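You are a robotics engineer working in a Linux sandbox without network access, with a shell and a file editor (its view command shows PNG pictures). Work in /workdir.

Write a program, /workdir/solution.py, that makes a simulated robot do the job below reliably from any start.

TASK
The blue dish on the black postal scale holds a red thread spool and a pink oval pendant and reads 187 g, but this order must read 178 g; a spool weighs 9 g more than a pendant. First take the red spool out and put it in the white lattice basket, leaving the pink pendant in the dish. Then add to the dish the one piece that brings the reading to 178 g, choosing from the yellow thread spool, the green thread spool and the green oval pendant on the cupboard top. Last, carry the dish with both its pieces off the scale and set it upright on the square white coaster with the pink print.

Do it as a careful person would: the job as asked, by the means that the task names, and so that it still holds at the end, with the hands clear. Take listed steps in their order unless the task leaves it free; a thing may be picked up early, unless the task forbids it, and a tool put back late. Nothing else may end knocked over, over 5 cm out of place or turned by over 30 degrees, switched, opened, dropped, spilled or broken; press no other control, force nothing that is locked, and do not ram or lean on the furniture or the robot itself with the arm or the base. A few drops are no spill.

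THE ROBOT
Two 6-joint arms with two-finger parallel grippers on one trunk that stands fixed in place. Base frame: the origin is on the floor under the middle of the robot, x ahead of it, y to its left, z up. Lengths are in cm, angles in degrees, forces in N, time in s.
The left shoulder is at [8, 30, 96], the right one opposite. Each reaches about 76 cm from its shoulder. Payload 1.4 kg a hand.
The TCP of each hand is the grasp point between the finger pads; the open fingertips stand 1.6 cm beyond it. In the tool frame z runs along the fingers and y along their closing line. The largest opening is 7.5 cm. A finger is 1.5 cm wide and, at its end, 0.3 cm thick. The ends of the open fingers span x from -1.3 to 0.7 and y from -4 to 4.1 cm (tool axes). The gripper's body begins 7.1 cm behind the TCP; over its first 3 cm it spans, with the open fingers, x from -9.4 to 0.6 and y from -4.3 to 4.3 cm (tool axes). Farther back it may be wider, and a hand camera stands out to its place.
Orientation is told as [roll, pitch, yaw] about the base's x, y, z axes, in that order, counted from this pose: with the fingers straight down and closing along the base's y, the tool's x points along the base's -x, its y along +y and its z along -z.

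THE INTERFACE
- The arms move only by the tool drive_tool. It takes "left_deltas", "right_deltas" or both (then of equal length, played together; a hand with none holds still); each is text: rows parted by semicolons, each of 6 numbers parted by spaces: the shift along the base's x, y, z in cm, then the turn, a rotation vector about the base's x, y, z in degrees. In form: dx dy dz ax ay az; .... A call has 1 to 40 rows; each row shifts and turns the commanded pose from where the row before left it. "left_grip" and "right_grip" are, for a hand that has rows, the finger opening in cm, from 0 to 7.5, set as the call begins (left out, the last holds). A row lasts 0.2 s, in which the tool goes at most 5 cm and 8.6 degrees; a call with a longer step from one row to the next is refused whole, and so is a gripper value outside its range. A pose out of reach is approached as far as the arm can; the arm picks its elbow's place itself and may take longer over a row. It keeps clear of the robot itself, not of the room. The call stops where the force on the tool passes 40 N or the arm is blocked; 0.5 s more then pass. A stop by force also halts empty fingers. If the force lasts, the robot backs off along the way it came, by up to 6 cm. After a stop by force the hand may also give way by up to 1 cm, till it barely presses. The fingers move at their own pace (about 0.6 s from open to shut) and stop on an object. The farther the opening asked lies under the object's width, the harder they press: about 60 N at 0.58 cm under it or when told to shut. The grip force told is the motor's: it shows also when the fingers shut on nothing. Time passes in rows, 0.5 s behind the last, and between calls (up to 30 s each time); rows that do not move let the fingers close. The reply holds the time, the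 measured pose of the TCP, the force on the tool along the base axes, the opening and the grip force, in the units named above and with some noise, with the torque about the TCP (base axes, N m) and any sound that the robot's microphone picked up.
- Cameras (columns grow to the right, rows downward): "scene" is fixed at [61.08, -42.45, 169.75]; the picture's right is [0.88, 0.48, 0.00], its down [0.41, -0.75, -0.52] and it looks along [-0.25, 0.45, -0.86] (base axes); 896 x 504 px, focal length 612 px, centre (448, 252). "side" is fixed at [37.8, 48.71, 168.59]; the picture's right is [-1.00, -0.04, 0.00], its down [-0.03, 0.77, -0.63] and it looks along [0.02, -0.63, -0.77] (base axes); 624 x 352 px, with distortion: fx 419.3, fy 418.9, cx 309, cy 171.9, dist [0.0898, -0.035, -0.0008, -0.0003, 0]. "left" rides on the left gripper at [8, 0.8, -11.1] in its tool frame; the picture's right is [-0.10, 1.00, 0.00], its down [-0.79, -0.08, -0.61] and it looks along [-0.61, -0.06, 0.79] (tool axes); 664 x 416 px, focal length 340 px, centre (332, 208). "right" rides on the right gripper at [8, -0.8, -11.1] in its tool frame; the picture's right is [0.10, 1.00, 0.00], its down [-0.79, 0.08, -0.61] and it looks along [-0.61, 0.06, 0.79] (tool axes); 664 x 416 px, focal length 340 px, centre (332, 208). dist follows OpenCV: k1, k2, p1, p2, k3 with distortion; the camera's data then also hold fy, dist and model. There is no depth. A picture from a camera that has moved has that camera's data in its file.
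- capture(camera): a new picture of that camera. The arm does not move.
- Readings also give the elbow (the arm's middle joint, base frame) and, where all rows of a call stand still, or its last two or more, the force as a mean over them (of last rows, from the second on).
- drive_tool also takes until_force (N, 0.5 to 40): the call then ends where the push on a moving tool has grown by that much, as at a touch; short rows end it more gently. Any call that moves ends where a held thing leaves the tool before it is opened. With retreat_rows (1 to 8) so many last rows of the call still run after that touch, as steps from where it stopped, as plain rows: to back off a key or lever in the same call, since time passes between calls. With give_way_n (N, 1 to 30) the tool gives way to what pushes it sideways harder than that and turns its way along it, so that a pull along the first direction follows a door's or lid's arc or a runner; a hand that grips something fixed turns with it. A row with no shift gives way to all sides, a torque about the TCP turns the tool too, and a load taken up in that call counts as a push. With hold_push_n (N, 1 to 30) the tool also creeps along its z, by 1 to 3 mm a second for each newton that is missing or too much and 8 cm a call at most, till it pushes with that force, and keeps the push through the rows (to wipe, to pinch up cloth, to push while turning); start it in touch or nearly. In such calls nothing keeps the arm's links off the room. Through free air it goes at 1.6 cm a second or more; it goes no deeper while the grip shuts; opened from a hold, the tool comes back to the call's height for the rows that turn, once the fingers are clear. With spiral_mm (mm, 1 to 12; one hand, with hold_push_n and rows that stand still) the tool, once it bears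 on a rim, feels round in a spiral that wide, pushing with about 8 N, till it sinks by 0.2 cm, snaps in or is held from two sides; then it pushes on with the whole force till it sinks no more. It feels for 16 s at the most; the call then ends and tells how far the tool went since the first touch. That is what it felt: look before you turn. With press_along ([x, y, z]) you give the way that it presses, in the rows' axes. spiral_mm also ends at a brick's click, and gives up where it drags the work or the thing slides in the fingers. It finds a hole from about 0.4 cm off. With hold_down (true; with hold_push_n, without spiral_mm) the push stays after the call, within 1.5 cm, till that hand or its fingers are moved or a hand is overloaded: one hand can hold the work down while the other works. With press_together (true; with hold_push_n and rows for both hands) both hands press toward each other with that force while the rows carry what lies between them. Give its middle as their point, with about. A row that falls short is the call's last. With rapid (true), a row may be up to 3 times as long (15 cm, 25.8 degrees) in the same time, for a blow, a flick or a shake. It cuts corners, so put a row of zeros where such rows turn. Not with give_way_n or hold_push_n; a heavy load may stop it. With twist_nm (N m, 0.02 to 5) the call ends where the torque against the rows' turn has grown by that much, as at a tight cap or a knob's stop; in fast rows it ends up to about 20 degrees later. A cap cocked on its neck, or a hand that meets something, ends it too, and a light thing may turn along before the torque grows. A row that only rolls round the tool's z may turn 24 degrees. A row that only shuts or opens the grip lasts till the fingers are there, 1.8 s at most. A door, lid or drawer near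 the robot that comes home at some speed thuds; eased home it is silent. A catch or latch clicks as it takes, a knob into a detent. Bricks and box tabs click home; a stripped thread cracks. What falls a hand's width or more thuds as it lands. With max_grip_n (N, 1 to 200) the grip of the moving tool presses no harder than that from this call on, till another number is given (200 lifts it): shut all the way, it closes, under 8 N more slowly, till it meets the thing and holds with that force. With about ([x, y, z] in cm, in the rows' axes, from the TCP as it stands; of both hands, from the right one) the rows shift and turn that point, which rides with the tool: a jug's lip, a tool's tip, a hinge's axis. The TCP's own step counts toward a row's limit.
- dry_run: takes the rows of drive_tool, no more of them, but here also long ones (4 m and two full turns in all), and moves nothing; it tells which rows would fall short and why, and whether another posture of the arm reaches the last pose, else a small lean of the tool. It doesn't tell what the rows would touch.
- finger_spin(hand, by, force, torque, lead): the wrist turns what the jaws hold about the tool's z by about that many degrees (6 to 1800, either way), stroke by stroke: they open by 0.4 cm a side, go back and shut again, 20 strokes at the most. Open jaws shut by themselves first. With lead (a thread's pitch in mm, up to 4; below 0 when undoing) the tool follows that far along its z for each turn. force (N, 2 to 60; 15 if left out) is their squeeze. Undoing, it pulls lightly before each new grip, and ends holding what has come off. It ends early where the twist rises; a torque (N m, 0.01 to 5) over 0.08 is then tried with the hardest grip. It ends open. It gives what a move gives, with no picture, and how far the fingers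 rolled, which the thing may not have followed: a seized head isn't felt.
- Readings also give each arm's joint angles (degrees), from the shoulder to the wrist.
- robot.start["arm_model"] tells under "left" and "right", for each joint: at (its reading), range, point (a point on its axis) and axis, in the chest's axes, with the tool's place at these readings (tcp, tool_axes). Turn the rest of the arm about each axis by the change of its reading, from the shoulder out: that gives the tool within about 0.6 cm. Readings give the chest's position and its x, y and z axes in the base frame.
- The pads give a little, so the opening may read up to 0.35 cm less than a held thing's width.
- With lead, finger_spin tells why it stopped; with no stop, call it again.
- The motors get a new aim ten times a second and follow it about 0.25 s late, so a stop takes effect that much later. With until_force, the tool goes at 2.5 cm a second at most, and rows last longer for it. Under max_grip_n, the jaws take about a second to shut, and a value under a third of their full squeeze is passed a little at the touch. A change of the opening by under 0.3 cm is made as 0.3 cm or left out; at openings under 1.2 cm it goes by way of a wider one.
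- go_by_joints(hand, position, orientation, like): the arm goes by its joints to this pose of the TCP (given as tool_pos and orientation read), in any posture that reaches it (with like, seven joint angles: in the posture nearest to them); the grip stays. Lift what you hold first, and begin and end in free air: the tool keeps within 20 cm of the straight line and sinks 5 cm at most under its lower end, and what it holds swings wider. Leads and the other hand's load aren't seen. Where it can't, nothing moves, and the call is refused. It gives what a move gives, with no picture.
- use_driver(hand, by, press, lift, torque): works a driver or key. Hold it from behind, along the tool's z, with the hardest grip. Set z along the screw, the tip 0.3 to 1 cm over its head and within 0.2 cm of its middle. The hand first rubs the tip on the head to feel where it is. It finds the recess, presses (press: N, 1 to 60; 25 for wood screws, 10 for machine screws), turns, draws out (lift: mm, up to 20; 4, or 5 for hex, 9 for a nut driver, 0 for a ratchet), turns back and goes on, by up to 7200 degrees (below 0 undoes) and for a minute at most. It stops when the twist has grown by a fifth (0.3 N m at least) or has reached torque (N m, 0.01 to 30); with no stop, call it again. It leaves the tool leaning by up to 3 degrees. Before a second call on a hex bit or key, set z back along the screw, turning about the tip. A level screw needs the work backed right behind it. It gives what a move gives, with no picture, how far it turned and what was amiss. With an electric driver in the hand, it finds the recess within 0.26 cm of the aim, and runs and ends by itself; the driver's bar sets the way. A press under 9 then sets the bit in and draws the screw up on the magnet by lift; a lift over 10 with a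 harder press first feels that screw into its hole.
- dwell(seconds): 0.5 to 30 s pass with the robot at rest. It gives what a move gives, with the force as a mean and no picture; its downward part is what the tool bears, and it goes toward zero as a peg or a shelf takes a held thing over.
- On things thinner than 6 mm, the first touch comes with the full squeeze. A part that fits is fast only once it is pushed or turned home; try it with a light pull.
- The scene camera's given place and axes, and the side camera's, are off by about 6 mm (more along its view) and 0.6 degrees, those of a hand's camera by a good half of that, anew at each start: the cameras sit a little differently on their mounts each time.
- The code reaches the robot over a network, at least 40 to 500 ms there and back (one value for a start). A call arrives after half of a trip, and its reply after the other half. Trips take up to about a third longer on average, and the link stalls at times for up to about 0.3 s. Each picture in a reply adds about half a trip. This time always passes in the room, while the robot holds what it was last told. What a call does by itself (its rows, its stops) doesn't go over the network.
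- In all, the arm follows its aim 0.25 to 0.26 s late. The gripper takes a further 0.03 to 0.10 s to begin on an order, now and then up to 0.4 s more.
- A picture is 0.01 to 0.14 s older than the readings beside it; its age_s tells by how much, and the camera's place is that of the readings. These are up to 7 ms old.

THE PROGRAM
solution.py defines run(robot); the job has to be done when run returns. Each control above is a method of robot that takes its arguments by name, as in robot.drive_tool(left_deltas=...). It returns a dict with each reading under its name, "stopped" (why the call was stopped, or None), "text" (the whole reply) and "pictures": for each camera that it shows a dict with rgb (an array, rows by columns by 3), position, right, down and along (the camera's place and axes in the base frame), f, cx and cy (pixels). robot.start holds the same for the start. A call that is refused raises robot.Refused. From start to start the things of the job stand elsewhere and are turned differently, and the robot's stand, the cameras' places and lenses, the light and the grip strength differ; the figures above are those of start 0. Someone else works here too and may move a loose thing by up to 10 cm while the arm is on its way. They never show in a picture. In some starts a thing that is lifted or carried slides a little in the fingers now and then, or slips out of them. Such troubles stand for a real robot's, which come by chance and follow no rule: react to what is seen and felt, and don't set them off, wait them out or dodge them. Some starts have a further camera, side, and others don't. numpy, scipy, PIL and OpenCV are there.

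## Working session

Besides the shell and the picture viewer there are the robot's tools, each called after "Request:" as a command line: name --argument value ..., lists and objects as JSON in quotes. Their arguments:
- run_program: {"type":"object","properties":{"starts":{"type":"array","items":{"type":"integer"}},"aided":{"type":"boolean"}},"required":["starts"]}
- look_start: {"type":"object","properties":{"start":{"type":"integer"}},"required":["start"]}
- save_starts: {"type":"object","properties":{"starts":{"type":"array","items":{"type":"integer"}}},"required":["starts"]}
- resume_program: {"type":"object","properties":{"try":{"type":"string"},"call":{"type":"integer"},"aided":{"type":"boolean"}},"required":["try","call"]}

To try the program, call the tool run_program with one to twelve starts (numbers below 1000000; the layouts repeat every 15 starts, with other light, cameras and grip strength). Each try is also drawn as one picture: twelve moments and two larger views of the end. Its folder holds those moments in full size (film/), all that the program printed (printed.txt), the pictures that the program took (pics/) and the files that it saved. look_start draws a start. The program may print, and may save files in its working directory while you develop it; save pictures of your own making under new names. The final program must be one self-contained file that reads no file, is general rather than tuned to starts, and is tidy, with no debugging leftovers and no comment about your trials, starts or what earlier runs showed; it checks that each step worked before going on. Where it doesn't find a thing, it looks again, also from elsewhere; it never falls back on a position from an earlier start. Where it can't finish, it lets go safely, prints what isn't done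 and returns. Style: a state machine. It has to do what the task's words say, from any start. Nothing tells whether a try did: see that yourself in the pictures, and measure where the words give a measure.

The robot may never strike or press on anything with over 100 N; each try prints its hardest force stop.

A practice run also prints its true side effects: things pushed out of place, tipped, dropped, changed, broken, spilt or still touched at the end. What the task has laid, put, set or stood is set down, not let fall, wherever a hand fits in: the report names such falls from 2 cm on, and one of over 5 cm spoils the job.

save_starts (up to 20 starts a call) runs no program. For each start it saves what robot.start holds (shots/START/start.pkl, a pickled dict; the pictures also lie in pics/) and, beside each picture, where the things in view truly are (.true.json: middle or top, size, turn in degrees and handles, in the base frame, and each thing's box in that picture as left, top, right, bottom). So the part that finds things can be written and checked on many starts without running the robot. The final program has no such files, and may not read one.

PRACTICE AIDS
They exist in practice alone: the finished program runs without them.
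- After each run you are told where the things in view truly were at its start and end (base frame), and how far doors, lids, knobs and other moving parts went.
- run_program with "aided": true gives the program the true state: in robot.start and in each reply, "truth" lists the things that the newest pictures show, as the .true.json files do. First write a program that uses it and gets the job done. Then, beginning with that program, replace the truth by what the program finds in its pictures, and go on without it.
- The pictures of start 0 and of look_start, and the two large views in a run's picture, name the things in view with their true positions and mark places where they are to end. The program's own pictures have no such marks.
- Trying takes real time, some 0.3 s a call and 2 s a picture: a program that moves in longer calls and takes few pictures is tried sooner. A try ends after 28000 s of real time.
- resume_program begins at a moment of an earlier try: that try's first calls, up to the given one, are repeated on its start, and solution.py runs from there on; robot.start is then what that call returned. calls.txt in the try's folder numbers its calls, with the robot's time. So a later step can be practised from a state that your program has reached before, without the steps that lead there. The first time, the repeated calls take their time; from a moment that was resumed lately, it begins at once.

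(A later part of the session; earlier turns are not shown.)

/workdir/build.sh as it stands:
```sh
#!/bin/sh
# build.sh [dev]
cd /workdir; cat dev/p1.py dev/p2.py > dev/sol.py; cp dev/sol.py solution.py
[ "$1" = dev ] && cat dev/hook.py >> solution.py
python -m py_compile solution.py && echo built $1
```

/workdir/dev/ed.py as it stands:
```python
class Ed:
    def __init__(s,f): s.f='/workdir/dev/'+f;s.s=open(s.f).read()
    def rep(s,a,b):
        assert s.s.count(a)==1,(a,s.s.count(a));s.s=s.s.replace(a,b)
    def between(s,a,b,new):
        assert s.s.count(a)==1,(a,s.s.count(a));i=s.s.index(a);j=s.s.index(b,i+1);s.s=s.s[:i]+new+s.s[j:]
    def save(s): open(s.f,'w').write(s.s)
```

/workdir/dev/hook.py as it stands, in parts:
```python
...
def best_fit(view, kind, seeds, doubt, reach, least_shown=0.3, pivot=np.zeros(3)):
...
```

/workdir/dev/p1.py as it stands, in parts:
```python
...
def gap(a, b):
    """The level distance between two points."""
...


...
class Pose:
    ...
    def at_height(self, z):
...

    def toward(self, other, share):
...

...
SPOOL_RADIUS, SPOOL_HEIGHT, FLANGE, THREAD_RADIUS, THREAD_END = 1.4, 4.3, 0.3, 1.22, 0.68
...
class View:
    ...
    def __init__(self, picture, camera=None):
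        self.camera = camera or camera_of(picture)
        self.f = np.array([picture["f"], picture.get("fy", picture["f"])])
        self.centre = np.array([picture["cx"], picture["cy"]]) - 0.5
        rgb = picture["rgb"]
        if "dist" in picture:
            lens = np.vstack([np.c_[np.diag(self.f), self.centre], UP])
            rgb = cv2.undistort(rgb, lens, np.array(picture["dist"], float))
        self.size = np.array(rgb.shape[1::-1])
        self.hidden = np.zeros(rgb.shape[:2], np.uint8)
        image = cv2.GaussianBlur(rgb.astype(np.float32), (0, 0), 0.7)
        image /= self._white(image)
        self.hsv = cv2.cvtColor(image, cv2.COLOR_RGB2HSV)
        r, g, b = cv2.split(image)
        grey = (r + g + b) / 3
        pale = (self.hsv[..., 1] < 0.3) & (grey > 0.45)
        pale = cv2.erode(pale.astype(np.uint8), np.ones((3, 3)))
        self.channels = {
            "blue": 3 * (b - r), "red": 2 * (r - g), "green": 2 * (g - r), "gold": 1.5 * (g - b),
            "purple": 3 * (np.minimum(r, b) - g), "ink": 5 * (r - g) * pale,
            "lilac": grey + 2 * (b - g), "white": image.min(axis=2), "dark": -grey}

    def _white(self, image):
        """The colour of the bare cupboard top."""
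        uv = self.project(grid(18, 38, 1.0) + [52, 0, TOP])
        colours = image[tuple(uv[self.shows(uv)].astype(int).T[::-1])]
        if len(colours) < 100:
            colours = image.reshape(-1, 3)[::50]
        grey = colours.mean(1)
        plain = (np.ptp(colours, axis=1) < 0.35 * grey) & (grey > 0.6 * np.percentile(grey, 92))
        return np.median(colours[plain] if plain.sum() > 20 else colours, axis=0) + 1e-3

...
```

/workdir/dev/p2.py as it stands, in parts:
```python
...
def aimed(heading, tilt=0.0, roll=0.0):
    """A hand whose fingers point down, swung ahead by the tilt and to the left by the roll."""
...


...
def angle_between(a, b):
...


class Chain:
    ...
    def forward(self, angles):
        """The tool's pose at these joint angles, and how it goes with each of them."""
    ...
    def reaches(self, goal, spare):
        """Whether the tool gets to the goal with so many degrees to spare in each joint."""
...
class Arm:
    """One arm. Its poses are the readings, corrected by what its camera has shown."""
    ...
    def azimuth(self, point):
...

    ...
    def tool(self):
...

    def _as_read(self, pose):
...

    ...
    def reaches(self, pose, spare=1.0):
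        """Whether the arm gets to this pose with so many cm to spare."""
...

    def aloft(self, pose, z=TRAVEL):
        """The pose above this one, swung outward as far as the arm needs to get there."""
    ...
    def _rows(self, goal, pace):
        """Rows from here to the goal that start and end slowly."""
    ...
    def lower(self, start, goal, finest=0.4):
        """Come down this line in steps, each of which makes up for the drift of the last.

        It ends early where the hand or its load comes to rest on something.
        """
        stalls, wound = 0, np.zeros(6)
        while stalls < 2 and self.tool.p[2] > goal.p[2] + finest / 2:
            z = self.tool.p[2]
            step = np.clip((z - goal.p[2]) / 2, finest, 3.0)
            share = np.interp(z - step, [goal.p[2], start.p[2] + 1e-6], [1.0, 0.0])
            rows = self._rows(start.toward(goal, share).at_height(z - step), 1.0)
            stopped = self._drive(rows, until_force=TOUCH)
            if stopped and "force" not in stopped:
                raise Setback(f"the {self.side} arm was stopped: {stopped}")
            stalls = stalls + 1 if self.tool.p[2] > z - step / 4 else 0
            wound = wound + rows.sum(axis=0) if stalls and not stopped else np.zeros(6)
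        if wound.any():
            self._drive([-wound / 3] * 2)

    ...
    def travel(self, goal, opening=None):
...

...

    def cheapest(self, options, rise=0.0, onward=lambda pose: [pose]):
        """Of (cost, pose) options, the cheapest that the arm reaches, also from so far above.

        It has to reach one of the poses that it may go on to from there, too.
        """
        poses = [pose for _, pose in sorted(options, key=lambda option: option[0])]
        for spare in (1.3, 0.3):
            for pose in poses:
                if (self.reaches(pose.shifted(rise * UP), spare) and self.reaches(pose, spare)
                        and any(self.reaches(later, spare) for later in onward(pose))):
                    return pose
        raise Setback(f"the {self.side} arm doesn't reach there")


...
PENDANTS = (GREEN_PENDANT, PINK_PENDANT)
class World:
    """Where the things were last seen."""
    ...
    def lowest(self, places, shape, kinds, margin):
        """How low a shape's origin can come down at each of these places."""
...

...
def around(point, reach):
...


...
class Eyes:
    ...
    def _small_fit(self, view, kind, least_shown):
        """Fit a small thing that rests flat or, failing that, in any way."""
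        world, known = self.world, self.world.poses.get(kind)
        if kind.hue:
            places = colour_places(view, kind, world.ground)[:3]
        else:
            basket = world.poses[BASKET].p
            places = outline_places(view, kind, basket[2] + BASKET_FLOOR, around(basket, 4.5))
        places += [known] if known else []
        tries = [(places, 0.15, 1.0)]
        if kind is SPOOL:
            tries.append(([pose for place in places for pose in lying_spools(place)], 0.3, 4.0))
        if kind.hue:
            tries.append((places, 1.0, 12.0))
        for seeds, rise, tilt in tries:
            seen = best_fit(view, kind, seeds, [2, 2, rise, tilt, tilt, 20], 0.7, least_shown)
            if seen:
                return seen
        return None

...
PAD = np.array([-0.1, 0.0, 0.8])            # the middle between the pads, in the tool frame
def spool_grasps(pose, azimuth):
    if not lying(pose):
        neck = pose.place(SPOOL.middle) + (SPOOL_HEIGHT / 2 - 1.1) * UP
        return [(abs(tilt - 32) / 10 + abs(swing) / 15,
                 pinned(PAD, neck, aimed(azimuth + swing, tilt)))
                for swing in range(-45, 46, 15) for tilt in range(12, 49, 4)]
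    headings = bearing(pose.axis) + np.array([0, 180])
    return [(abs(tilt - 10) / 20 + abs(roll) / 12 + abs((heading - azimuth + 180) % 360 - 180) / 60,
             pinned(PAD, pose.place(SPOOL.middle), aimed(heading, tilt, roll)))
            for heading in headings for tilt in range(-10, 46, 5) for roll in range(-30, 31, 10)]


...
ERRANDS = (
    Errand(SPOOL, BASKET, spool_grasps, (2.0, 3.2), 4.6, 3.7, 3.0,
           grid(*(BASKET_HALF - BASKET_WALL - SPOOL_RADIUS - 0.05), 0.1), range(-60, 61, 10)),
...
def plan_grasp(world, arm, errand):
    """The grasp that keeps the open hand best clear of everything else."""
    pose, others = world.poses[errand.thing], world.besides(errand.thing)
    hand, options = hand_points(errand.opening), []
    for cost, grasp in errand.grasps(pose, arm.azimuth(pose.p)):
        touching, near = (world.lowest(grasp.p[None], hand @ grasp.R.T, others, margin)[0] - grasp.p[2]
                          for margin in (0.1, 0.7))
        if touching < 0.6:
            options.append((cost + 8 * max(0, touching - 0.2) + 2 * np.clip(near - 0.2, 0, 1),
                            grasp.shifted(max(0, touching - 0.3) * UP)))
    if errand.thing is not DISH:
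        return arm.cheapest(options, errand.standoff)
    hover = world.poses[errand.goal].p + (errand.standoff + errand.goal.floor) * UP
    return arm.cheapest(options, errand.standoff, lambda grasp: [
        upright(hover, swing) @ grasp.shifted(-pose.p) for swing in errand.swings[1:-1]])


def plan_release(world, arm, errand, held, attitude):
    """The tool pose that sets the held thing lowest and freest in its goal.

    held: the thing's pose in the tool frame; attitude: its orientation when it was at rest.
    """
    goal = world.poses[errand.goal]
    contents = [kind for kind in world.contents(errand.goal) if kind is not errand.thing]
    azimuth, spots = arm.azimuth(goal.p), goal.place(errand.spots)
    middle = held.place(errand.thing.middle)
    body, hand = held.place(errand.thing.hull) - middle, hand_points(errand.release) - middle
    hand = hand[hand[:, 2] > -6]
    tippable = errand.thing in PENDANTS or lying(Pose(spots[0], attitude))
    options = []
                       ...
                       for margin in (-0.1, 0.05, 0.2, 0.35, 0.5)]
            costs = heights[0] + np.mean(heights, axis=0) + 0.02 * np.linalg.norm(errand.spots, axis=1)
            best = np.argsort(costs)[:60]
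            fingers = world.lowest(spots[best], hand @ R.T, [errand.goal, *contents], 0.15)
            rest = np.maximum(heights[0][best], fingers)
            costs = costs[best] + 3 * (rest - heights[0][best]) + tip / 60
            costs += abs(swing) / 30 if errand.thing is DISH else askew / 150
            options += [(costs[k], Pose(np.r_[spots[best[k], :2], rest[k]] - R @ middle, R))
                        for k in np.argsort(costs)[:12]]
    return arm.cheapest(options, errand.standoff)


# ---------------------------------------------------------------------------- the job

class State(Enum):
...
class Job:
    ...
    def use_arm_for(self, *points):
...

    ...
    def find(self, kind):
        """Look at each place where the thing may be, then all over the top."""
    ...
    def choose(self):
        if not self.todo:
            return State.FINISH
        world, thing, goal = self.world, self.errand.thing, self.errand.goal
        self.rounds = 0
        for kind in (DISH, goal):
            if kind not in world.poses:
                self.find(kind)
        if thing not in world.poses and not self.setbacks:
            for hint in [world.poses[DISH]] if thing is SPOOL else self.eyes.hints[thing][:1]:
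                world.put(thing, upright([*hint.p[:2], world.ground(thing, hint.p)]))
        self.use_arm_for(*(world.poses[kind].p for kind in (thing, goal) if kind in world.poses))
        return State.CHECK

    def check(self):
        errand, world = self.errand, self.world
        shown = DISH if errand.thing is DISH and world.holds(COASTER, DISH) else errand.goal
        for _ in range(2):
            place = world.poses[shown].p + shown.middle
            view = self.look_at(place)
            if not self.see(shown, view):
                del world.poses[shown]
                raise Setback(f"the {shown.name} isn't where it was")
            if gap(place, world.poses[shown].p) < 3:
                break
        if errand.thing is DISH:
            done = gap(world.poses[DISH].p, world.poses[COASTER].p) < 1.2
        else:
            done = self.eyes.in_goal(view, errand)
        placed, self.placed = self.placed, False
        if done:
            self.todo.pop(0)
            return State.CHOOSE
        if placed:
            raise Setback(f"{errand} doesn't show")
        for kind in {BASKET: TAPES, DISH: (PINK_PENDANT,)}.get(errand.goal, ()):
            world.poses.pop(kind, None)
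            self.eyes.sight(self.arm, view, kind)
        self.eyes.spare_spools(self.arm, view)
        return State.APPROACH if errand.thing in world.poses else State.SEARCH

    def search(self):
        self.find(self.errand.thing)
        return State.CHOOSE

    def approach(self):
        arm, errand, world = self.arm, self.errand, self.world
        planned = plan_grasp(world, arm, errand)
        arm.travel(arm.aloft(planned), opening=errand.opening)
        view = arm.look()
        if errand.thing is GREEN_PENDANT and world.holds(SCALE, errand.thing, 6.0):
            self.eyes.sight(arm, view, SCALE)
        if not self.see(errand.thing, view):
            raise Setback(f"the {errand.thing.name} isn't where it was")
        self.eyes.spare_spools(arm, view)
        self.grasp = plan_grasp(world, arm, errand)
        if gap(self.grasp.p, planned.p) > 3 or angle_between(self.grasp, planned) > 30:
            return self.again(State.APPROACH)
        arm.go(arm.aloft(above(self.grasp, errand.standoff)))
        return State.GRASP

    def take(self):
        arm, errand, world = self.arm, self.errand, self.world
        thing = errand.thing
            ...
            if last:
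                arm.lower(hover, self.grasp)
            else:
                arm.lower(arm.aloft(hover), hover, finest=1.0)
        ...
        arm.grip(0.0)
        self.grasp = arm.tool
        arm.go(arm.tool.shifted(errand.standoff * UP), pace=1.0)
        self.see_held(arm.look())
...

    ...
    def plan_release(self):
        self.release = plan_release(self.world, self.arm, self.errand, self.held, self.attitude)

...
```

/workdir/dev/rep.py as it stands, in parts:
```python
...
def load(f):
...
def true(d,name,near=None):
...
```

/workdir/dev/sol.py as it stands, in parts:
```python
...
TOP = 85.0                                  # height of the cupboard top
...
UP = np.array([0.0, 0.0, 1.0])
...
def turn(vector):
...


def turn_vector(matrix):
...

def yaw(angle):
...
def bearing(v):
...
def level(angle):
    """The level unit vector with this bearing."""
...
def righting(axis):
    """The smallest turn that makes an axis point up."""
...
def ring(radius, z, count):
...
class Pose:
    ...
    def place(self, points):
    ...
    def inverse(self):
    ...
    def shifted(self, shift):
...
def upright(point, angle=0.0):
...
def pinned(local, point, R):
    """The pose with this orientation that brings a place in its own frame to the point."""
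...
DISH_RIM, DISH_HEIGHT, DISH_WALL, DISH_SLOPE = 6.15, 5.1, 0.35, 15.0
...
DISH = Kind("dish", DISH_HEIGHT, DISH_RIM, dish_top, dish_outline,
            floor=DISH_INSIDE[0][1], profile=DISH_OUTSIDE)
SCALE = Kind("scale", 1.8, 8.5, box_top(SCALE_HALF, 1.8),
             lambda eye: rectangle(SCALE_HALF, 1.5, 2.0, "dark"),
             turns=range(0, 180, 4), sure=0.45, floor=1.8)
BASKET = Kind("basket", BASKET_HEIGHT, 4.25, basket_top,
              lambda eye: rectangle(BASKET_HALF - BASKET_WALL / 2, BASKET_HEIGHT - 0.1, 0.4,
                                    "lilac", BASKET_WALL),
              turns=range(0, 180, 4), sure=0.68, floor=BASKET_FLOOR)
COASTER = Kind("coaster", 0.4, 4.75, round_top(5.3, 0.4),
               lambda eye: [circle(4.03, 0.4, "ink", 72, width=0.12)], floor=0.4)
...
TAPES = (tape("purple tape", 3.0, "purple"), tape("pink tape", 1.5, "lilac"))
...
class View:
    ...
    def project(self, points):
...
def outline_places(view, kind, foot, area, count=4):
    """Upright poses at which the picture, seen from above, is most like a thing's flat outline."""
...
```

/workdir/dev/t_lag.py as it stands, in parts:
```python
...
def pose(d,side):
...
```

```bash
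cd /workdir && R=runs/006_start1; awk '/== approach the dish/,/== recover/' $R/log.txt | head -40 | cut -c1-190; cat dev/t_plan.py
```

```text
== approach the dish on the coaster cpu 11.4
   plan grasp [53.22  2.53 90.6 ] heading 38 az -30 lean 35
#144 t202.9 l 13 d [ -1.89 -13.8   -0.11] 55deg -> [53.09  2.66 98.35] F [-5.2, 5.5, -2.1] w 4.0 0.1 {'left_grip': 4.0}  
#145 capture v041_left
   fit dish [57.35 -1.74 86.7 ] lean 0.9 share 0.91 shown 0.63 err [ 0.62  0.68 -0.05] true tilt 0
   twist [ 1.5  -1.51 -0.01] rise 0.68
   plan grasp [53.37  2.56 90.67] heading 38 az -30 lean 28
#146 t204.6 l 2 d [-0.33  0.64 -0.99] 8deg -> [52.91  3.12 97.58] F [6.2, -4.9, 3.4] w 4.0 0.1   
== take the dish on the coaster cpu 11.6
#147 t206.4 l 4 d [-0.12  0.17 -2.05] 2deg -> [52.69  3.33 95.56] F [3.2, -3.2, 2.4] w 4.0 0.0 {'until_force': 20.0}  
#148 t207.6 l 2 d [ 0.1  -0.04 -1.04] 1deg -> [52.74  3.35 94.56] F [-1.0, 0.4, -0.4] w 4.0 0.1 {'until_force': 20.0}  
#149 t208.7 l 2 d [ 0.05 -0.06 -1.  ] 1deg -> [52.78  3.25 93.58] F [-7.1, 4.3, -1.3] w 4.0 0.1 {'until_force': 20.0}  
   lowered, off [-0.01 -0.04  0.1 ] 0.4deg
#150 capture v042_left
   fit dish [57.07 -1.65 86.93] lean 0.8 share 0.95 shown 0.93 err [0.38 0.72 0.18] true tilt 0
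   twist [ 0.99 -2.07  0.  ] rise 0.48
#151 t210.7 l 3 d [ 0.21 -0.4  -1.67] 1deg -> [52.95  3.09 91.86] F [-4.4, 3.8, -0.8] w 4.0 0.2 {'until_force': 20.0}  
#152 t211.9 l 2 d [ 0.18 -0.49 -0.83] 0deg -> [53.23  2.65 91.1 ] F [-0.1, 0.5, 0.7] w 4.0 0.2 {'until_force': 20.0}  
#153 t213.0 l 1 d [-0.03 -0.13 -0.46] 0deg -> [53.35  2.41 90.83] F [6.4, -3.0, 2.7] w 4.0 0.1 {'until_force': 20.0}  
#154 t214.0 l 1 d [-0.12  0.07 -0.4 ] 0deg -> [53.28  2.5  90.33] F [4.3, -2.5, 2.8] w 4.0 0.0 {'until_force': 20.0}  
   lowered, off [0.01 0.07 0.14] 0.4deg
#155 capture v043_left
   fit dish [57.09 -1.78 86.84] lean 0.2 share 0.94 shown 0.86 err [0.39 0.62 0.09] true tilt 0
   twist [ 0.97 -1.91  0.  ] rise 0.45
#156 t215.6 l 1 d [0. 0. 0.] 0deg -> [53.2   2.5  89.99] F [-1.6, 1.1, 0.6] w 0.47 55.4 {'left_grip': 0.0}  
#157 t217.6 l 6 d [0.  0.  3.5] 0deg -> [52.54  2.79 92.53] F [-5.3, 5.2, -3.2] w 0.47 54.7   
#158 capture v044_left
   fit dish [56.22 -1.37 89.22] lean 0.7 share 0.98 shown 0.72 err [0.35 0.44 0.07] true tilt 1
== carry the dish on the coaster cpu 11.7
!! Setback("the left arm doesn't reach there")
== recover the dish on the coaster cpu 11.8
== approach the dish on the coaster cpu 12.4
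   plan grasp [53.27  0.75 90.6 ] heading 37 az -32 lean 35
#176 t246.9 l 13 d [ -1.53 -15.74  -0.36] 54deg -> [53.38  0.59 97.68] F [-9.5, 7.9, -5.1] w 3.98 0.1 {'left_grip': 4.0}  
#177 capture v048_left
   fit dish [56.96 -1.73 86.8 ] lean 1.2 share 0.99 shown 0.77 err [0.62 0.61 0.05] true tilt 0
   twist [ 1.41 -1.24 -0.01] rise 0.62
   plan grasp [52.97  2.62 90.67] heading 38 az -30 lean 28
#178 t248.5 l 2 d [-1.03  2.76 -0.27] 9deg -> [52.55  3.09 96.28] F [10.8, -6.7, 4.3] w 3.98 0.1   
== take the dish on the coaster cpu 12.6
import sys,pickle,time;sys.path.insert(0,'dev')
from sol import *
np.set_printoptions(precision=2,suppress=True,linewidth=220)
class R:
    Refused=KeyError
    def __init__(s,n): s.start=pickle.load(open(f'shots/{n}/start.pkl','rb'))
    def capture(s,camera): return s.start
def d(p,arm): return '%s h%.0f az%.0f l%.0f'%(p.p,bearing(p.R[:,1])-90,arm.azimuth(p.p),lean(-p.axis))
for n in map(int,sys.argv[1:]):
    t=time.time();j=Job(R(n));j.eyes.survey();w=j.world
    print(n,{k.name:p.p for k,p in w.poses.items()},[round(a.mount_share,2) for a in j.arms])
    if len(w.poses)<4: continue
    D=w.poses[DISH].p;B=w.poses[BASKET].p
    w.put(SPOOL,upright(D+[-.4,-1.8,.35]));w.put(PINK_PENDANT,upright(D+[1.5,.85,.35],-87));w.put(TAPES[0],upright(B+[-1.2,3.3,.3]));w.put(TAPES[1],upright(B+[.8,-2.5,.3]));w.put(GREEN_PENDANT,j.eyes.hints[GREEN_PENDANT][0])
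    for e,arm in zip(ERRANDS,(j.arms[0],j.arms[1],j.arms[1])):
        try:
            v=arm.viewpoint(w.poses[e.goal].p+e.goal.middle);g=plan_grasp(w,arm,e);held=g.inverse()@w.poses[e.thing];r=plan_release(w,arm,e,held,w.poses[e.thing].R)
            print('  view',d(v,arm),'| grasp',d(g,arm),'aloft l%.0f'%lean(-arm.aloft(g).axis),'| rel',d(r,arm),(r@held).p-w.poses[e.goal].p,'%.1fs'%(time.time()-t));w.put(e.thing,r@held)
        except Setback as x: print('  FAIL',e,x)
```

```bash
cd /workdir/dev && cat > t_tmp.py <<'E'
from rep import *
d=load('../runs/006_start1/v044_left.pkl')
class R:
    Refused=KeyError
    def __init__(s,n): s.start=pickle.load(open(f'../shots/{n}/start.pkl','rb'))
arm=Arm(R(1),'left');arm.twist=turn([.97,-1.91,0]);arm.rise=.45
w=World();K={k.name:k for k in (DISH,COASTER,SCALE,BASKET)}
for n,p in d['world'].items():
    if n in K: w.poses[K[n]]=Pose(*p)
held=Pose(*d['held']);att=w.poses[DISH].R
print(w.poses[COASTER].p,held.p)
def ik(ch,goal):
    q=ch.home
    for _ in range(60):
        t,J=ch.forward(q);e=np.r_[goal.p-t.p,.3*turn_vector(goal.R@t.R.T)];J[3:]*=.3;st=np.linalg.solve(J.T@J+1e-4*np.eye(6),J.T@e);q=q+st*min(1,25/abs(st).max())
    return q,np.linalg.norm(e)
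for sw in range(-48,49,12):
    p=Pose(w.poses[COASTER].p+.4*UP,yaw(sw)@att)@held.inverse()
    print(sw,p.p,[ik(arm.chain,arm._as_read(p.shifted(h*UP))) for h in (0,3.5)],[arm.reaches(p.shifted(3.5*UP),s) for s in (0,.3,1.3)])
E
python t_tmp.py
```

```text
[65.8 16.1 85. ] [ 1.84 -4.48  4.92]
-48 [66.42 21.74 89.34] [(array([ 3.25, 83.55, -7.19, 79.64, 73.49,  1.35]), np.float64(4.4343348455185705)), (array([ 3.24, 80.15, -7.19, 82.59, 73.48,  1.48]), np.float64(5.356183632470196))] [False, False, False]
-36 [65.23 21.75 89.34] [(array([ 3.88, 82.98, -7.19, 78.51, 78.72, 12.83]), np.float64(2.5040887187950545)), (array([ 3.88, 79.47, -7.19, 81.58, 78.71, 12.93]), np.float64(3.452138219693369))] [False, False, False]
-24 [64.07 21.5  89.34] [(array([ 5.  , 79.99, -2.29, 75.9 , 84.58, 24.43]), np.float64(0.7981533554762136)), (array([ 5.  , 78.78, -7.19, 81.49, 84.58, 24.52]), np.float64(1.8389871141475684))] [False, False, False]
-12 [62.98 21.03 89.34] [(array([ 6.59, 62.5 , 32.34, 59.31, 90.86, 36.34]), np.float64(4.586960094151315e-14)), (array([ 6.59, 71.03,  7.38, 75.41, 90.86, 36.37]), np.float64(0.5038275877173282))] [False, False, False]
0 [62.02 20.33 89.34] [(array([ 8.58, 56.94, 42.77, 55.54, 97.26, 48.82]), np.float64(2.266786827484875e-14)), (array([ 8.58, 60.39, 28.1 , 66.75, 97.26, 48.82]), np.float64(2.2594093433724207e-14))] [True, True, False]
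12 [61.22 19.45 89.34] [(array([ 10.86,  55.31,  45.46,  57.06, 103.37,  61.95]), np.float64(3.578413887728098e-14)), (array([ 10.86,  57.82,  32.69,  67.31, 103.37,  61.95]), np.float64(4.743529696500401e-14))] [True, True, False]
24 [60.63 18.43 89.34] [(array([ 13.28,  56.83,  42.17,  62.93, 108.77,  75.88]), np.float64(4.2356673891172783e-14)), (array([ 13.28,  60.82,  26.43,  74.68, 108.77,  75.88]), np.float64(2.2578918095731448e-14))] [True, True, False]
36 [60.26 17.3  89.34] [(array([ 15.67,  63.09,  29.74,  74.61, 113.01,  90.6 ]), np.float64(3.4593577022975865e-14)), (array([ 15.67,  69.38,   9.41,  88.38, 113.  ,  90.53]), np.float64(0.814744846276252))] [False, False, False]
48 [60.13 16.12 89.34] [(array([ 17.84,  79.92,  -3.83,  97.21, 115.72, 105.66]), np.float64(1.193257806209343)), (array([ 17.78,  56.06,  37.23,  77.21, 115.7 , 104.83]), np.float64(1.9321557026399736))] [False, False, False]
```

```bash
cd /workdir/dev && cat > t_tmp.py <<'E'
from rep import *
class R:
    Refused=KeyError
    def __init__(s,n): s.start=pickle.load(open(f'../shots/{n}/start.pkl','rb'))
arm=Arm(R(1),'left')
def spare(p):
    s=-1
    for x in np.arange(0,8.1,.5):
        if arm.reaches(p,x): s=x
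        else: break
    return s
for D,C in (([57.6,-1,86.8],[65.6,15.4,85.4]),([57.6,-6,86.8],[66,11,85.4]),([47.6,4,86.8],[50,22,85.4])):
    D=np.array(D);C=np.array(C);pose=upright(D);az=arm.azimuth(D);print(D,C)
    depth=1.9;radius = DISH_RIM - DISH_WALL / 2 - depth * np.tan(np.radians(DISH_SLOPE))
    for swing in range(-110,21,10):
        row=[]
        for tilt in (8,16,24,32,40):
            inward=az+swing;wall = -radius * level(inward) + (DISH_HEIGHT - depth) * UP
            g=pose@pinned(PAD, wall, aimed(inward + 90, tilt, -DISH_SLOPE))
            a=min(spare(g),spare(g.shifted(3.5*UP)));b=max((spare(upright(C+3.5*UP,s)@g.shifted(-D)),s) for s in (-12,0,12,24))
            row.append('%4.1f/%4.1f(%3d)'%(a,*b))
        print('%4d'%swing,*row,sep='   ')
E
python t_tmp.py
```

```text
[57.6 -1.  86.8] [65.6 15.4 85.4]
-110   -1.0/-1.0( 24)   -1.0/-1.0( 24)   -1.0/-1.0( 24)   -1.0/-1.0( 24)   -1.0/-1.0( 24)
-100   -1.0/-1.0( 24)   -1.0/-1.0( 24)   -1.0/-1.0( 24)   -1.0/-1.0( 24)   -1.0/ 0.0( 24)
 -90   -1.0/-1.0( 24)   -1.0/-1.0( 24)   -1.0/-1.0( 24)   -1.0/-1.0( 24)    1.5/ 2.0( 24)
 -80   -1.0/-1.0( 24)   -1.0/-1.0( 24)   -1.0/-1.0( 24)   -1.0/ 0.5( 24)    3.5/ 4.0( 24)
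 -70   -1.0/-1.0( 24)   -1.0/-1.0( 24)   -1.0/-1.0( 24)    1.5/ 2.0( 24)    5.0/ 5.5( 24)
 -60   -1.0/-1.0( 24)   -1.0/-1.0( 24)   -1.0/ 0.0( 24)    3.0/ 3.0( 24)    6.0/ 6.0( 24)
 -50   -1.0/-1.0( 24)   -1.0/-1.0( 24)    1.0/ 1.0( 24)    4.0/ 3.5( 24)    7.0/ 6.0( 24)
 -40   -1.0/-1.0( 24)   -1.0/-1.0( 24)    1.5/ 1.5( 24)    4.0/ 3.5( 24)    6.5/ 6.0( 12)
 -30   -1.0/-1.0( 24)    0.0/ 0.0( 24)    2.0/ 1.5( 24)    4.0/ 3.5( 12)    6.0/ 6.0(  0)
 -20   -1.0/-1.0( 24)    0.5/ 0.0( 24)    2.0/ 1.5( 12)    3.0/ 3.5(  0)    4.0/ 6.0(  0)
 -10    0.0/ 0.0( 24)    0.5/ 0.0( 24)    1.5/ 1.5(  0)    1.5/ 3.5(  0)    2.0/ 6.0(-12)
   0    0.5/ 0.0( 24)    0.5/ 0.0( 12)    0.0/ 1.5(  0)   -1.0/ 3.5(-12)   -1.0/ 5.0(-12)
  10    0.5/ 0.0( 12)   -1.0/ 0.0(  0)   -1.0/ 1.5(-12)   -1.0/ 2.5(-12)   -1.0/ 3.5(-12)
  20   -1.0/ 0.0(  0)   -1.0/ 0.0(-12)   -1.0/ 0.5(-12)   -1.0/ 1.0(-12)   -1.0/ 1.0(-12)
[57.6 -6.  86.8] [66.  11.  85.4]
-110   -1.0/-1.0( 24)   -1.0/-1.0( 24)   -1.0/-1.0( 24)   -1.0/-1.0( 24)   -1.0/-1.0( 24)
-100   -1.0/-1.0( 24)   -1.0/-1.0( 24)   -1.0/-1.0( 24)   -1.0/-1.0( 24)   -1.0/-1.0( 24)
 -90   -1.0/-1.0( 24)   -1.0/-1.0( 24)   -1.0/-1.0( 24)   -1.0/-1.0( 24)   -1.0/ 0.5( 24)
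 -80   -1.0/-1.0( 24)   -1.0/-1.0( 24)   -1.0/-1.0( 24)   -1.0/-1.0( 24)    1.0/ 2.5( 24)
 -70   -1.0/-1.0( 24)   -1.0/-1.0( 24)   -1.0/-1.0( 24)   -1.0/ 0.5( 24)    2.5/ 3.5( 24)
 -60   -1.0/-1.0( 24)   -1.0/-1.0( 24)   -1.0/-1.0( 24)    0.0/ 1.5( 24)    3.5/ 4.5( 24)
 -50   -1.0/-1.0( 24)   -1.0/-1.0( 24)   -1.0/-1.0( 24)    1.0/ 2.0( 24)    4.0/ 4.5( 24)
 -40   -1.0/-1.0( 24)   -1.0/-1.0( 24)   -1.0/ 0.0( 24)    1.5/ 2.0( 24)    4.0/ 4.5( 12)
 -30   -1.0/-1.0( 24)   -1.0/-1.0( 24)   -1.0/ 0.0( 24)    1.5/ 2.0( 12)    3.0/ 4.5(  0)
 -20   -1.0/-1.0( 24)   -1.0/-1.0( 24)   -1.0/ 0.0( 12)    0.5/ 2.0(  0)    1.5/ 4.5(  0)
 -10   -1.0/-1.0( 24)   -1.0/-1.0( 24)   -1.0/ 0.0(  0)   -1.0/ 2.0(-12)   -1.0/ 4.5(-12)
   0   -1.0/-1.0( 24)   -1.0/-1.0( 24)   -1.0/ 0.0(-12)   -1.0/ 2.0(-12)   -1.0/ 3.5(-12)
  10   -1.0/-1.0( 24)   -1.0/-1.0( 24)   -1.0/ 0.0(-12)   -1.0/ 1.0(-12)   -1.0/ 2.0(-12)
  20   -1.0/-1.0( 24)   -1.0/-1.0( 24)   -1.0/-1.0( 24)   -1.0/-1.0( 24)   -1.0/-1.0( 24)
[47.6  4.  86.8] [50.  22.  85.4]
-110   -1.0/-1.0( 24)   -1.0/ 1.5( 24)    0.0/ 5.0( 24)    3.5/ 8.0( 24)    7.0/ 8.0( 24)
-100   -1.0/-1.0( 24)   -1.0/ 4.0( 24)    2.0/ 7.5( 24)    6.0/ 8.0( 24)    8.0/ 8.0( 24)
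 -90   -1.0/ 1.5( 24)    0.5/ 6.0( 24)    4.5/ 8.0( 24)    8.0/ 8.0( 24)    8.0/ 8.0( 24)
 -80   -1.0/ 4.5( 24)    3.0/ 8.0( 24)    7.0/ 8.0( 24)    8.0/ 8.0( 24)    8.0/ 8.0( 24)
 -70    1.0/ 6.5( 24)    5.0/ 8.0( 24)    8.0/ 8.0( 24)    8.0/ 8.0( 24)    8.0/ 8.0( 24)
 -60    3.5/ 8.0( 24)    7.0/ 8.0( 24)    8.0/ 8.0( 24)    8.0/ 8.0( 24)    8.0/ 8.0( 24)
 -50    5.5/ 8.0( 24)    8.0/ 8.0( 24)    8.0/ 8.0( 24)    8.0/ 8.0( 24)    8.0/ 8.0( 24)
 -40    7.5/ 8.0( 24)    8.0/ 8.0( 24)    8.0/ 8.0( 24)    8.0/ 8.0( 24)    8.0/ 8.0( 24)
 -30    8.0/ 8.0( 24)    8.0/ 8.0( 24)    8.0/ 8.0( 24)    8.0/ 8.0( 24)    8.0/ 8.0( 24)
 -20    8.0/ 8.0( 24)    8.0/ 8.0( 24)    8.0/ 8.0( 24)    8.0/ 8.0( 24)    8.0/ 8.0( 24)
 -10    8.0/ 8.0( 24)    8.0/ 8.0( 24)    8.0/ 8.0( 24)    8.0/ 8.0( 24)    8.0/ 8.0( 24)
   0    8.0/ 8.0( 24)    8.0/ 8.0( 24)    8.0/ 8.0( 24)    8.0/ 8.0( 24)    8.0/ 8.0( 24)
  10    8.0/ 8.0( 24)    8.0/ 8.0( 24)    8.0/ 8.0( 24)    6.5/ 8.0( 12)   -1.0/ 8.0( 12)
  20    8.0/ 8.0( 12)   -1.0/ 8.0( 12)   -1.0/ 8.0( 12)   -1.0/ 8.0(  0)   -1.0/ 8.0(  0)
```

```bash
cd /workdir && grep -B8 -A6 'off \[-0.67\|off \[-0.15  0.02 -0.89\|off \[ 0.08 -0.02  0.76' runs/006_start2/log.txt | cut -c1-170
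```

```text
   fit red spool [ 48.49 -15.12  90.92] lean 0.1 share 0.82 shown 0.77 err [ 0.09  0.18 -0.03] true tilt 1
   fit basket [ 46.87 -15.74  84.99] lean 1.8 share 0.87 shown 0.82 err [-0.21  0.31 -0.01] true tilt 0
   twist [0.31 3.88 0.08] rise -0.46
   fit purple tape [ 45.39 -12.5   85.36] lean 0.3 share 0.59 shown 0.94 err [-0.41  0.19  0.06] true tilt 0
   fit pink tape [ 47.53 -18.17  85.29] lean 0.6 share 0.75 shown 0.89 err [-0.26  0.33  0.04] true tilt 0
   plan release [ 48.35 -14.47  88.87] heading -5 az 20 lean 31 held [ 1.39 -0.01  3.34] [ 8.32 30.47 28.62] foot [2.27 1.06 0.3 ]
#35 t55.4 r 6 d [-0.5   0.28  0.  ] 10deg -> [ 47.69 -14.8   94.6 ] F [-1.5, -0.4, -0.3] w 2.62 59.1   
#36 t56.7 r 2 d [ 0.41  0.21 -0.8 ] 1deg -> [ 47.68 -14.7   93.71] F [-3.4, -2.5, 0.0] w 2.62 58.4 {'until_force': 20.0}  
   lowered, off [-0.67 -0.23  0.38] 0.6deg
#37 t58.7 r 4 d [ 0.67  0.23 -2.19] 1deg -> [ 48.5  -14.45  91.9 ] F [-4.4, -1.8, 0.8] w 2.62 58.9 {'until_force': 20.0}  
#38 t60.2 r 3 d [-0.15 -0.02 -1.29] 1deg -> [ 48.41 -14.43  90.7 ] F [0.6, -0.2, 0.5] w 2.62 59.3 {'until_force': 20.0}  
#39 t61.5 r 2 d [-0.06 -0.04 -0.69] 1deg -> [ 48.4  -14.52  90.  ] F [3.3, 2.2, 1.6] w 2.62 58.5 {'until_force': 20.0}  
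#40 t62.6 r 1 d [-0.05  0.05 -0.4 ] 0deg -> [ 48.29 -14.47  89.52] F [-1.6, -0.9, 0.9] w 2.62 59.0 {'until_force': 20.0}  
   lowered, off [-0.06  0.    0.19] 0.3deg
#41 t64.0 r 1 d [0. 0. 0.] 0deg -> [ 48.27 -14.48  89.39] F [-1.9, -0.8, 0.3] w 3.72 0.0 {'right_grip': 3.7}  
--
   fit green pendant [51.58  3.57 93.65] lean 12.7 share 0.79 shown 0.86 err [-0.89 -0.59 -0.01] true tilt 14
   fit dish [52.44  3.32 86.79] lean 0.3 share 0.95 shown 0.88 err [-0.17 -0.67  0.04] true tilt 0
   twist [-0.04  2.5  -0.  ] rise -0.43
   fit pink pendant [54.02  4.06 87.1 ] lean 0.2 share 0.94 shown 1.00 err [-0.08 -0.24 -0.15] true tilt 0
   plan release [50.33  4.53 89.05] heading -29 az -30 lean 19 held [0.05 0.02 1.55] [ -3.06   8.75 -34.8 ] foot [-1.68  0.97  0.77]
== set_down the green pendant in the dish cpu 6.1
#70 t115.2 l 2 d [0.07 0.2  0.  ] 2deg -> [51.1   3.92 95.46] F [-9.1, 5.9, -4.4] w 3.24 58.6   
#71 t116.5 l 2 d [ 0.09  0.11 -1.  ] 0deg -> [51.04  4.05 93.21] F [9.7, -5.5, 3.0] w 3.24 58.9 {'until_force': 20.0}  
   lowered, off [-0.15  0.02 -0.89] 2.0deg
#72 capture v017_left
   fit green pendant [51.47  3.85 91.25] lean 7.7 share 0.79 shown 0.86 err [-0.77 -0.53  0.1 ] true tilt 9
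   fit dish [52.6   3.43 86.85] lean 0.2 share 0.87 shown 0.79 err [-0.01 -0.56  0.1 ] true tilt 0
   twist [0.08 2.7  0.  ] rise -0.47
   NOFIT pink pendant 2 [54.25  4.18 87.05] share 0.81 shown 0.60
   fit pink pendant [54.81  3.97 86.48] lean 8.2 share 0.77 shown 0.61 err [ 0.66 -0.32 -0.77] true tilt 0
--
#74 t120.4 l 2 d [-0.1   0.2  -0.94] 1deg -> [52.06  3.74 92.75] F [-8.3, 4.5, -3.8] w 3.24 58.5 {'until_force': 20.0}  
   lowered, off [-0.09 -0.15  0.3 ] 0.5deg
#75 t122.2 l 3 d [ 0.09  0.15 -1.67] 0deg -> [52.08  3.89 90.74] F [7.5, -4.5, 1.1] w 3.24 59.1 {'until_force': 20.0}  
#76 t123.5 l 2 d [ 0.07  0.   -0.67] 1deg -> [52.18  3.98 90.27] F [11.9, -6.9, 1.6] w 3.24 58.9 {'until_force': 20.0}  
#77 t124.7 l 1 d [-0.03 -0.09 -0.43] 0deg -> [52.24  3.94 90.15] F [8.2, -4.0, 1.2] w 3.24 58.8 {'until_force': 20.0}  
#78 t125.8 l 1 d [-0.09 -0.05 -0.4 ] 0deg -> [52.27  3.86 90.17] F [3.7, -3.2, 1.6] w 3.24 58.9 {'until_force': 20.0}  
#79 t127.0 l 1 d [-0.12  0.03 -0.4 ] 1deg -> [52.21  3.9  90.1 ] F [-11.7, 5.5, -2.3] w 3.24 58.6 {'until_force': 20.0}  
#80 t128.5 l 2 d [0.13 0.01 0.53] 1deg -> [52.23  3.87 90.16] F [-9.8, 5.1, -2.4] w 3.24 59.1   
   lowered, off [ 0.08 -0.02  0.76] 0.5deg
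#81 t129.8 l 1 d [0. 0. 0.] 0deg -> [52.23  3.86 90.19] F [-4.9, 2.9, -1.2] w 4.22 0.1 {'left_grip': 4.2}  
#82 t131.9 l 6 d [0.02 0.03 3.5 ] 0deg -> [52.38  3.87 94.19] F [-12.2, 6.8, -3.7] w 4.22 0.0   
#83 t133.5 l 3 d [0.   0.   4.28] 6deg -> [52.23  3.98 97.29] F [11.9, -7.2, 4.0] w 4.22 0.0   
== check the green pendant in the dish cpu 6.6
#84 t135.3 l 2 d [-3.08  0.38  1.18] 1deg -> [49.19  4.46 98.68] F [6.2, -2.9, 3.2] w 7.49 0.1 {'left_grip': 7.5}  
#85 capture v018_left
```

```bash
cd /workdir/dev && cat > t_tmp.py <<'E'
from rep import *
for f in sorted(glob.glob('../runs/00[56]_start*/v003_right.pkl')):
    d=load(f);v=d['view']
    b=true(d,'basket');s=best_fit(v,BASKET,outline_places(v,BASKET,TOP,around(np.array(b['centre']),4)),[2,2,1.2,4,4,10],.8)
    B=s.pose@upright([0,0,0],-((bearing(s.pose.R[:,0])+90)%180-90)+0);out=[]
    B=Pose(s.pose.p,righting(s.pose.axis).T)
    for k,n in zip(TAPES,('purple paper','pink paper')):
        t=np.array(true(d,n)['centre'])-b['centre'];p=B@upright([t[0],t[1],.3])
        uv=v.project(p.place(ring(1.95,k.height,36))).astype(int)
        c=v.hsv[uv[:,1],uv[:,0]];out.append('%s  %s %s'%(np.percentile(c,25,axis=0),np.median(c,axis=0),np.percentile(c,75,axis=0)))
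    print(f[8:18],*out,sep=' | ')
E
python t_tmp.py
```

```text
005_start0 | [284.17   0.18   0.4 ]  [303.21   0.54   0.46] [304.94   0.56   0.67] | [279.15   0.11   0.7 ]  [282.65   0.12   0.72] [284.54   0.12   0.74]
006_start0 | [290.95   0.31   0.41]  [303.65   0.54   0.44] [305.16   0.55   0.65] | [279.87   0.11   0.7 ]  [284.76   0.11   0.72] [287.34   0.12   0.74]
006_start1 | [267.05   0.11   0.46]  [302.63   0.52   0.52] [304.07   0.53   0.7 ] | [279.56   0.11   0.76]  [282.01   0.11   0.77] [284.08   0.11   0.79]
006_start2 | [276.16   0.1    0.44]  [304.13   0.52   0.48] [305.38   0.54   0.89] | [279.36   0.11   0.75]  [281.57   0.12   0.77] [283.4    0.12   0.78]
006_start3 | [279.39   0.06   0.45]  [306.18   0.54   0.47] [307.41   0.56   0.93] | [284.93   0.09   0.73]  [289.17   0.1    0.78] [292.14   0.1    0.82]
```

```bash
cd /workdir && python - <<'E'
import sys;sys.path.insert(0,'dev')
from ed import Ed
e=Ed('p1.py')
e.between('''        pale = (self.hsv''','''    def _white''','''        vivid = np.clip(5 * self.hsv[..., 1] - 1, 0, 1)
        paper = cv2.erode(((vivid < 0.5) & (grey > 0.45)).astype(np.uint8), np.ones((3, 3)))
        self.channels = {
            "blue": 3 * (b - r), "red": 2 * (r - g), "green": 2 * (g - r), "gold": 1.5 * (g - b),
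            "purple": 3 * (np.minimum(r, b) - g) * vivid, "ink": 5 * (r - g) * paper,
            "lilac": (grey + 2 * (b - g)) * (1 - vivid), "white": image.min(axis=2), "dark": -grey}

''')
e.save()
e=Ed('p2.py')
e.rep('''            share = np.interp(z - step, [goal.p[2], start.p[2] + 1e-6], [1.0, 0.0])
            rows = self._rows(start.toward(goal, share).at_height(z - step), 1.0)
''','''            here, there = (start.toward(goal, share) for share in np.interp(
                [z, z - step], [goal.p[2], start.p[2] + 1e-6], [1.0, 0.0]))
            rows = self._rows(there.shifted(0.3 * (self.tool.p - here.p)).at_height(z - step), 1.0)
''')
e.rep('''    def cheapest(self, options, rise=0.0, onward=lambda pose: [pose]):''','''    def cheapest(self, options, rise=0.0, onward=lambda pose: [pose], spares=(1.3, 0.3)):''')
e.rep("for spare in (1.3, 0.3):","for spare in spares:")
e.rep('''            seen = best_fit(view, kind, seeds, [2, 2, rise, tilt, tilt, 20], 0.7, least_shown)
            if seen:
                return seen
''','''            seen = best_fit(view, kind, seeds, [2, 2, rise, tilt, tilt, 20], 0.7)
            if seen:
                return seen if seen.shown >= least_shown else None
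''')
e.rep("(SPOOL_HEIGHT / 2 - 1.1) * UP","(SPOOL_HEIGHT / 2 - 0.85) * UP")
e.rep("(2.0, 3.2), 4.6, 3.7, 3.0","(2.0, 3.2), 4.2, 3.7, 3.0")
e.between('''        touching, near = (''','''def plan_release''','''        lifts = np.array([world.lowest(grasp.p[None], hand @ grasp.R.T, others, margin)[0]
                          for margin in (0.1, 0.4, 0.7, 1.0)]) - grasp.p[2]
        if lifts[0] < 0.6:
            options.append((cost + np.clip(lifts - 0.05, 0, 1) @ [8, 3, 2, 1],
                            grasp.shifted(max(0, lifts[0] - 0.2) * UP)))
    if errand.thing is not DISH:
        return arm.cheapest(options, errand.standoff)
    hover = world.poses[errand.goal].p + (errand.standoff + errand.goal.floor) * UP
    return arm.cheapest(options, errand.standoff, lambda grasp: [
        upright(hover, swing) @ grasp.shifted(-pose.p) for swing in errand.swings[1:-1]],
        spares=(3.0, 2.0, 1.0, 0.3))


''')
e.rep("def plan_release(world, arm, errand, held, attitude):","def plan_release(world, arm, errand, held, attitude, earlier):")
e.rep('''    held: the thing's pose in the tool frame; attitude: its orientation when it was at rest.
''','''    held: the thing's pose in the tool frame; attitude: its orientation when it was at rest;
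    earlier: the last plan, if any, which isn't given up for a trifle.
''')
e.rep('''                        for k in np.argsort(costs)[:12]]
''','''                        for k in np.argsort(costs)[:12]]
    if earlier:
        options = [(cost + gap(pose.p, earlier.p) / 20 + angle_between(pose, earlier) / 100, pose)
                   for cost, pose in options]
''')
e.rep('''plan_release(self.world, self.arm, self.errand, self.held, self.attitude)''','''plan_release(self.world, self.arm, self.errand, self.held, self.attitude,
                                    self.release)''')
e.rep("        self.grasp = arm.tool\n","        self.grasp, self.release = arm.tool, None\n")
e.rep('''                arm.lower(hover, self.grasp)
''','''                arm.lower(hover, self.grasp.shifted(-(0.25 if thing in PENDANTS else 0) * UP))
''')
e.rep('''        arm.travel(arm.aloft(planned), opening=errand.opening)
''','''        arm.travel(arm.aloft(planned.shifted(-5 * planned.axis)), opening=errand.opening)
''')
e.between('''        if thing not in world.poses and not self.setbacks''','''    def check(self)''','''        seen = [world.poses[thing]] if thing in world.poses else self.eyes.hints[thing][:1]
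        self.use_arm_for(world.poses[goal].p, *(pose.p for pose in seen))
        return State.CHECK

''')
e.between('''    def search(self):''','''    def approach''','''    def search(self):
        checked_with, errand = self.arm, self.errand
        self.find(errand.thing)
        self.use_arm_for(*(self.world.poses[kind].p for kind in (errand.thing, errand.goal)))
        return State.APPROACH if self.arm is checked_with else State.CHECK

''')
e.save()
E
./build.sh dev; cd dev; python t_fixed.py 2>&1 | tail -25
```

```text
built dev
Traceback (most recent call last):
  File "/workdir/dev/t_fixed.py", line 5, in <module>
    for s in sorted(int(x) for x in os.listdir('shots')):
                                    ~~~~~~~~~~^^^^^^^^^
FileNotFoundError: [Errno 2] No such file or directory: 'shots'
```

```bash
cd /workdir; python dev/t_fixed.py 2>&1 | tail -42 | cut -c1-200
```

```text
Traceback (most recent call last):
  File "/workdir/dev/t_fixed.py", line 16, in <module>
    fs=[f for f in [fit(v,k.outline,p,D,.6) for p in outline_places(v,k,foot)] if f]
                                                     ~~~~~~~~~~~~~~^^^^^^^^^^
TypeError: outline_places() missing 1 required positional argument: 'area'
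```

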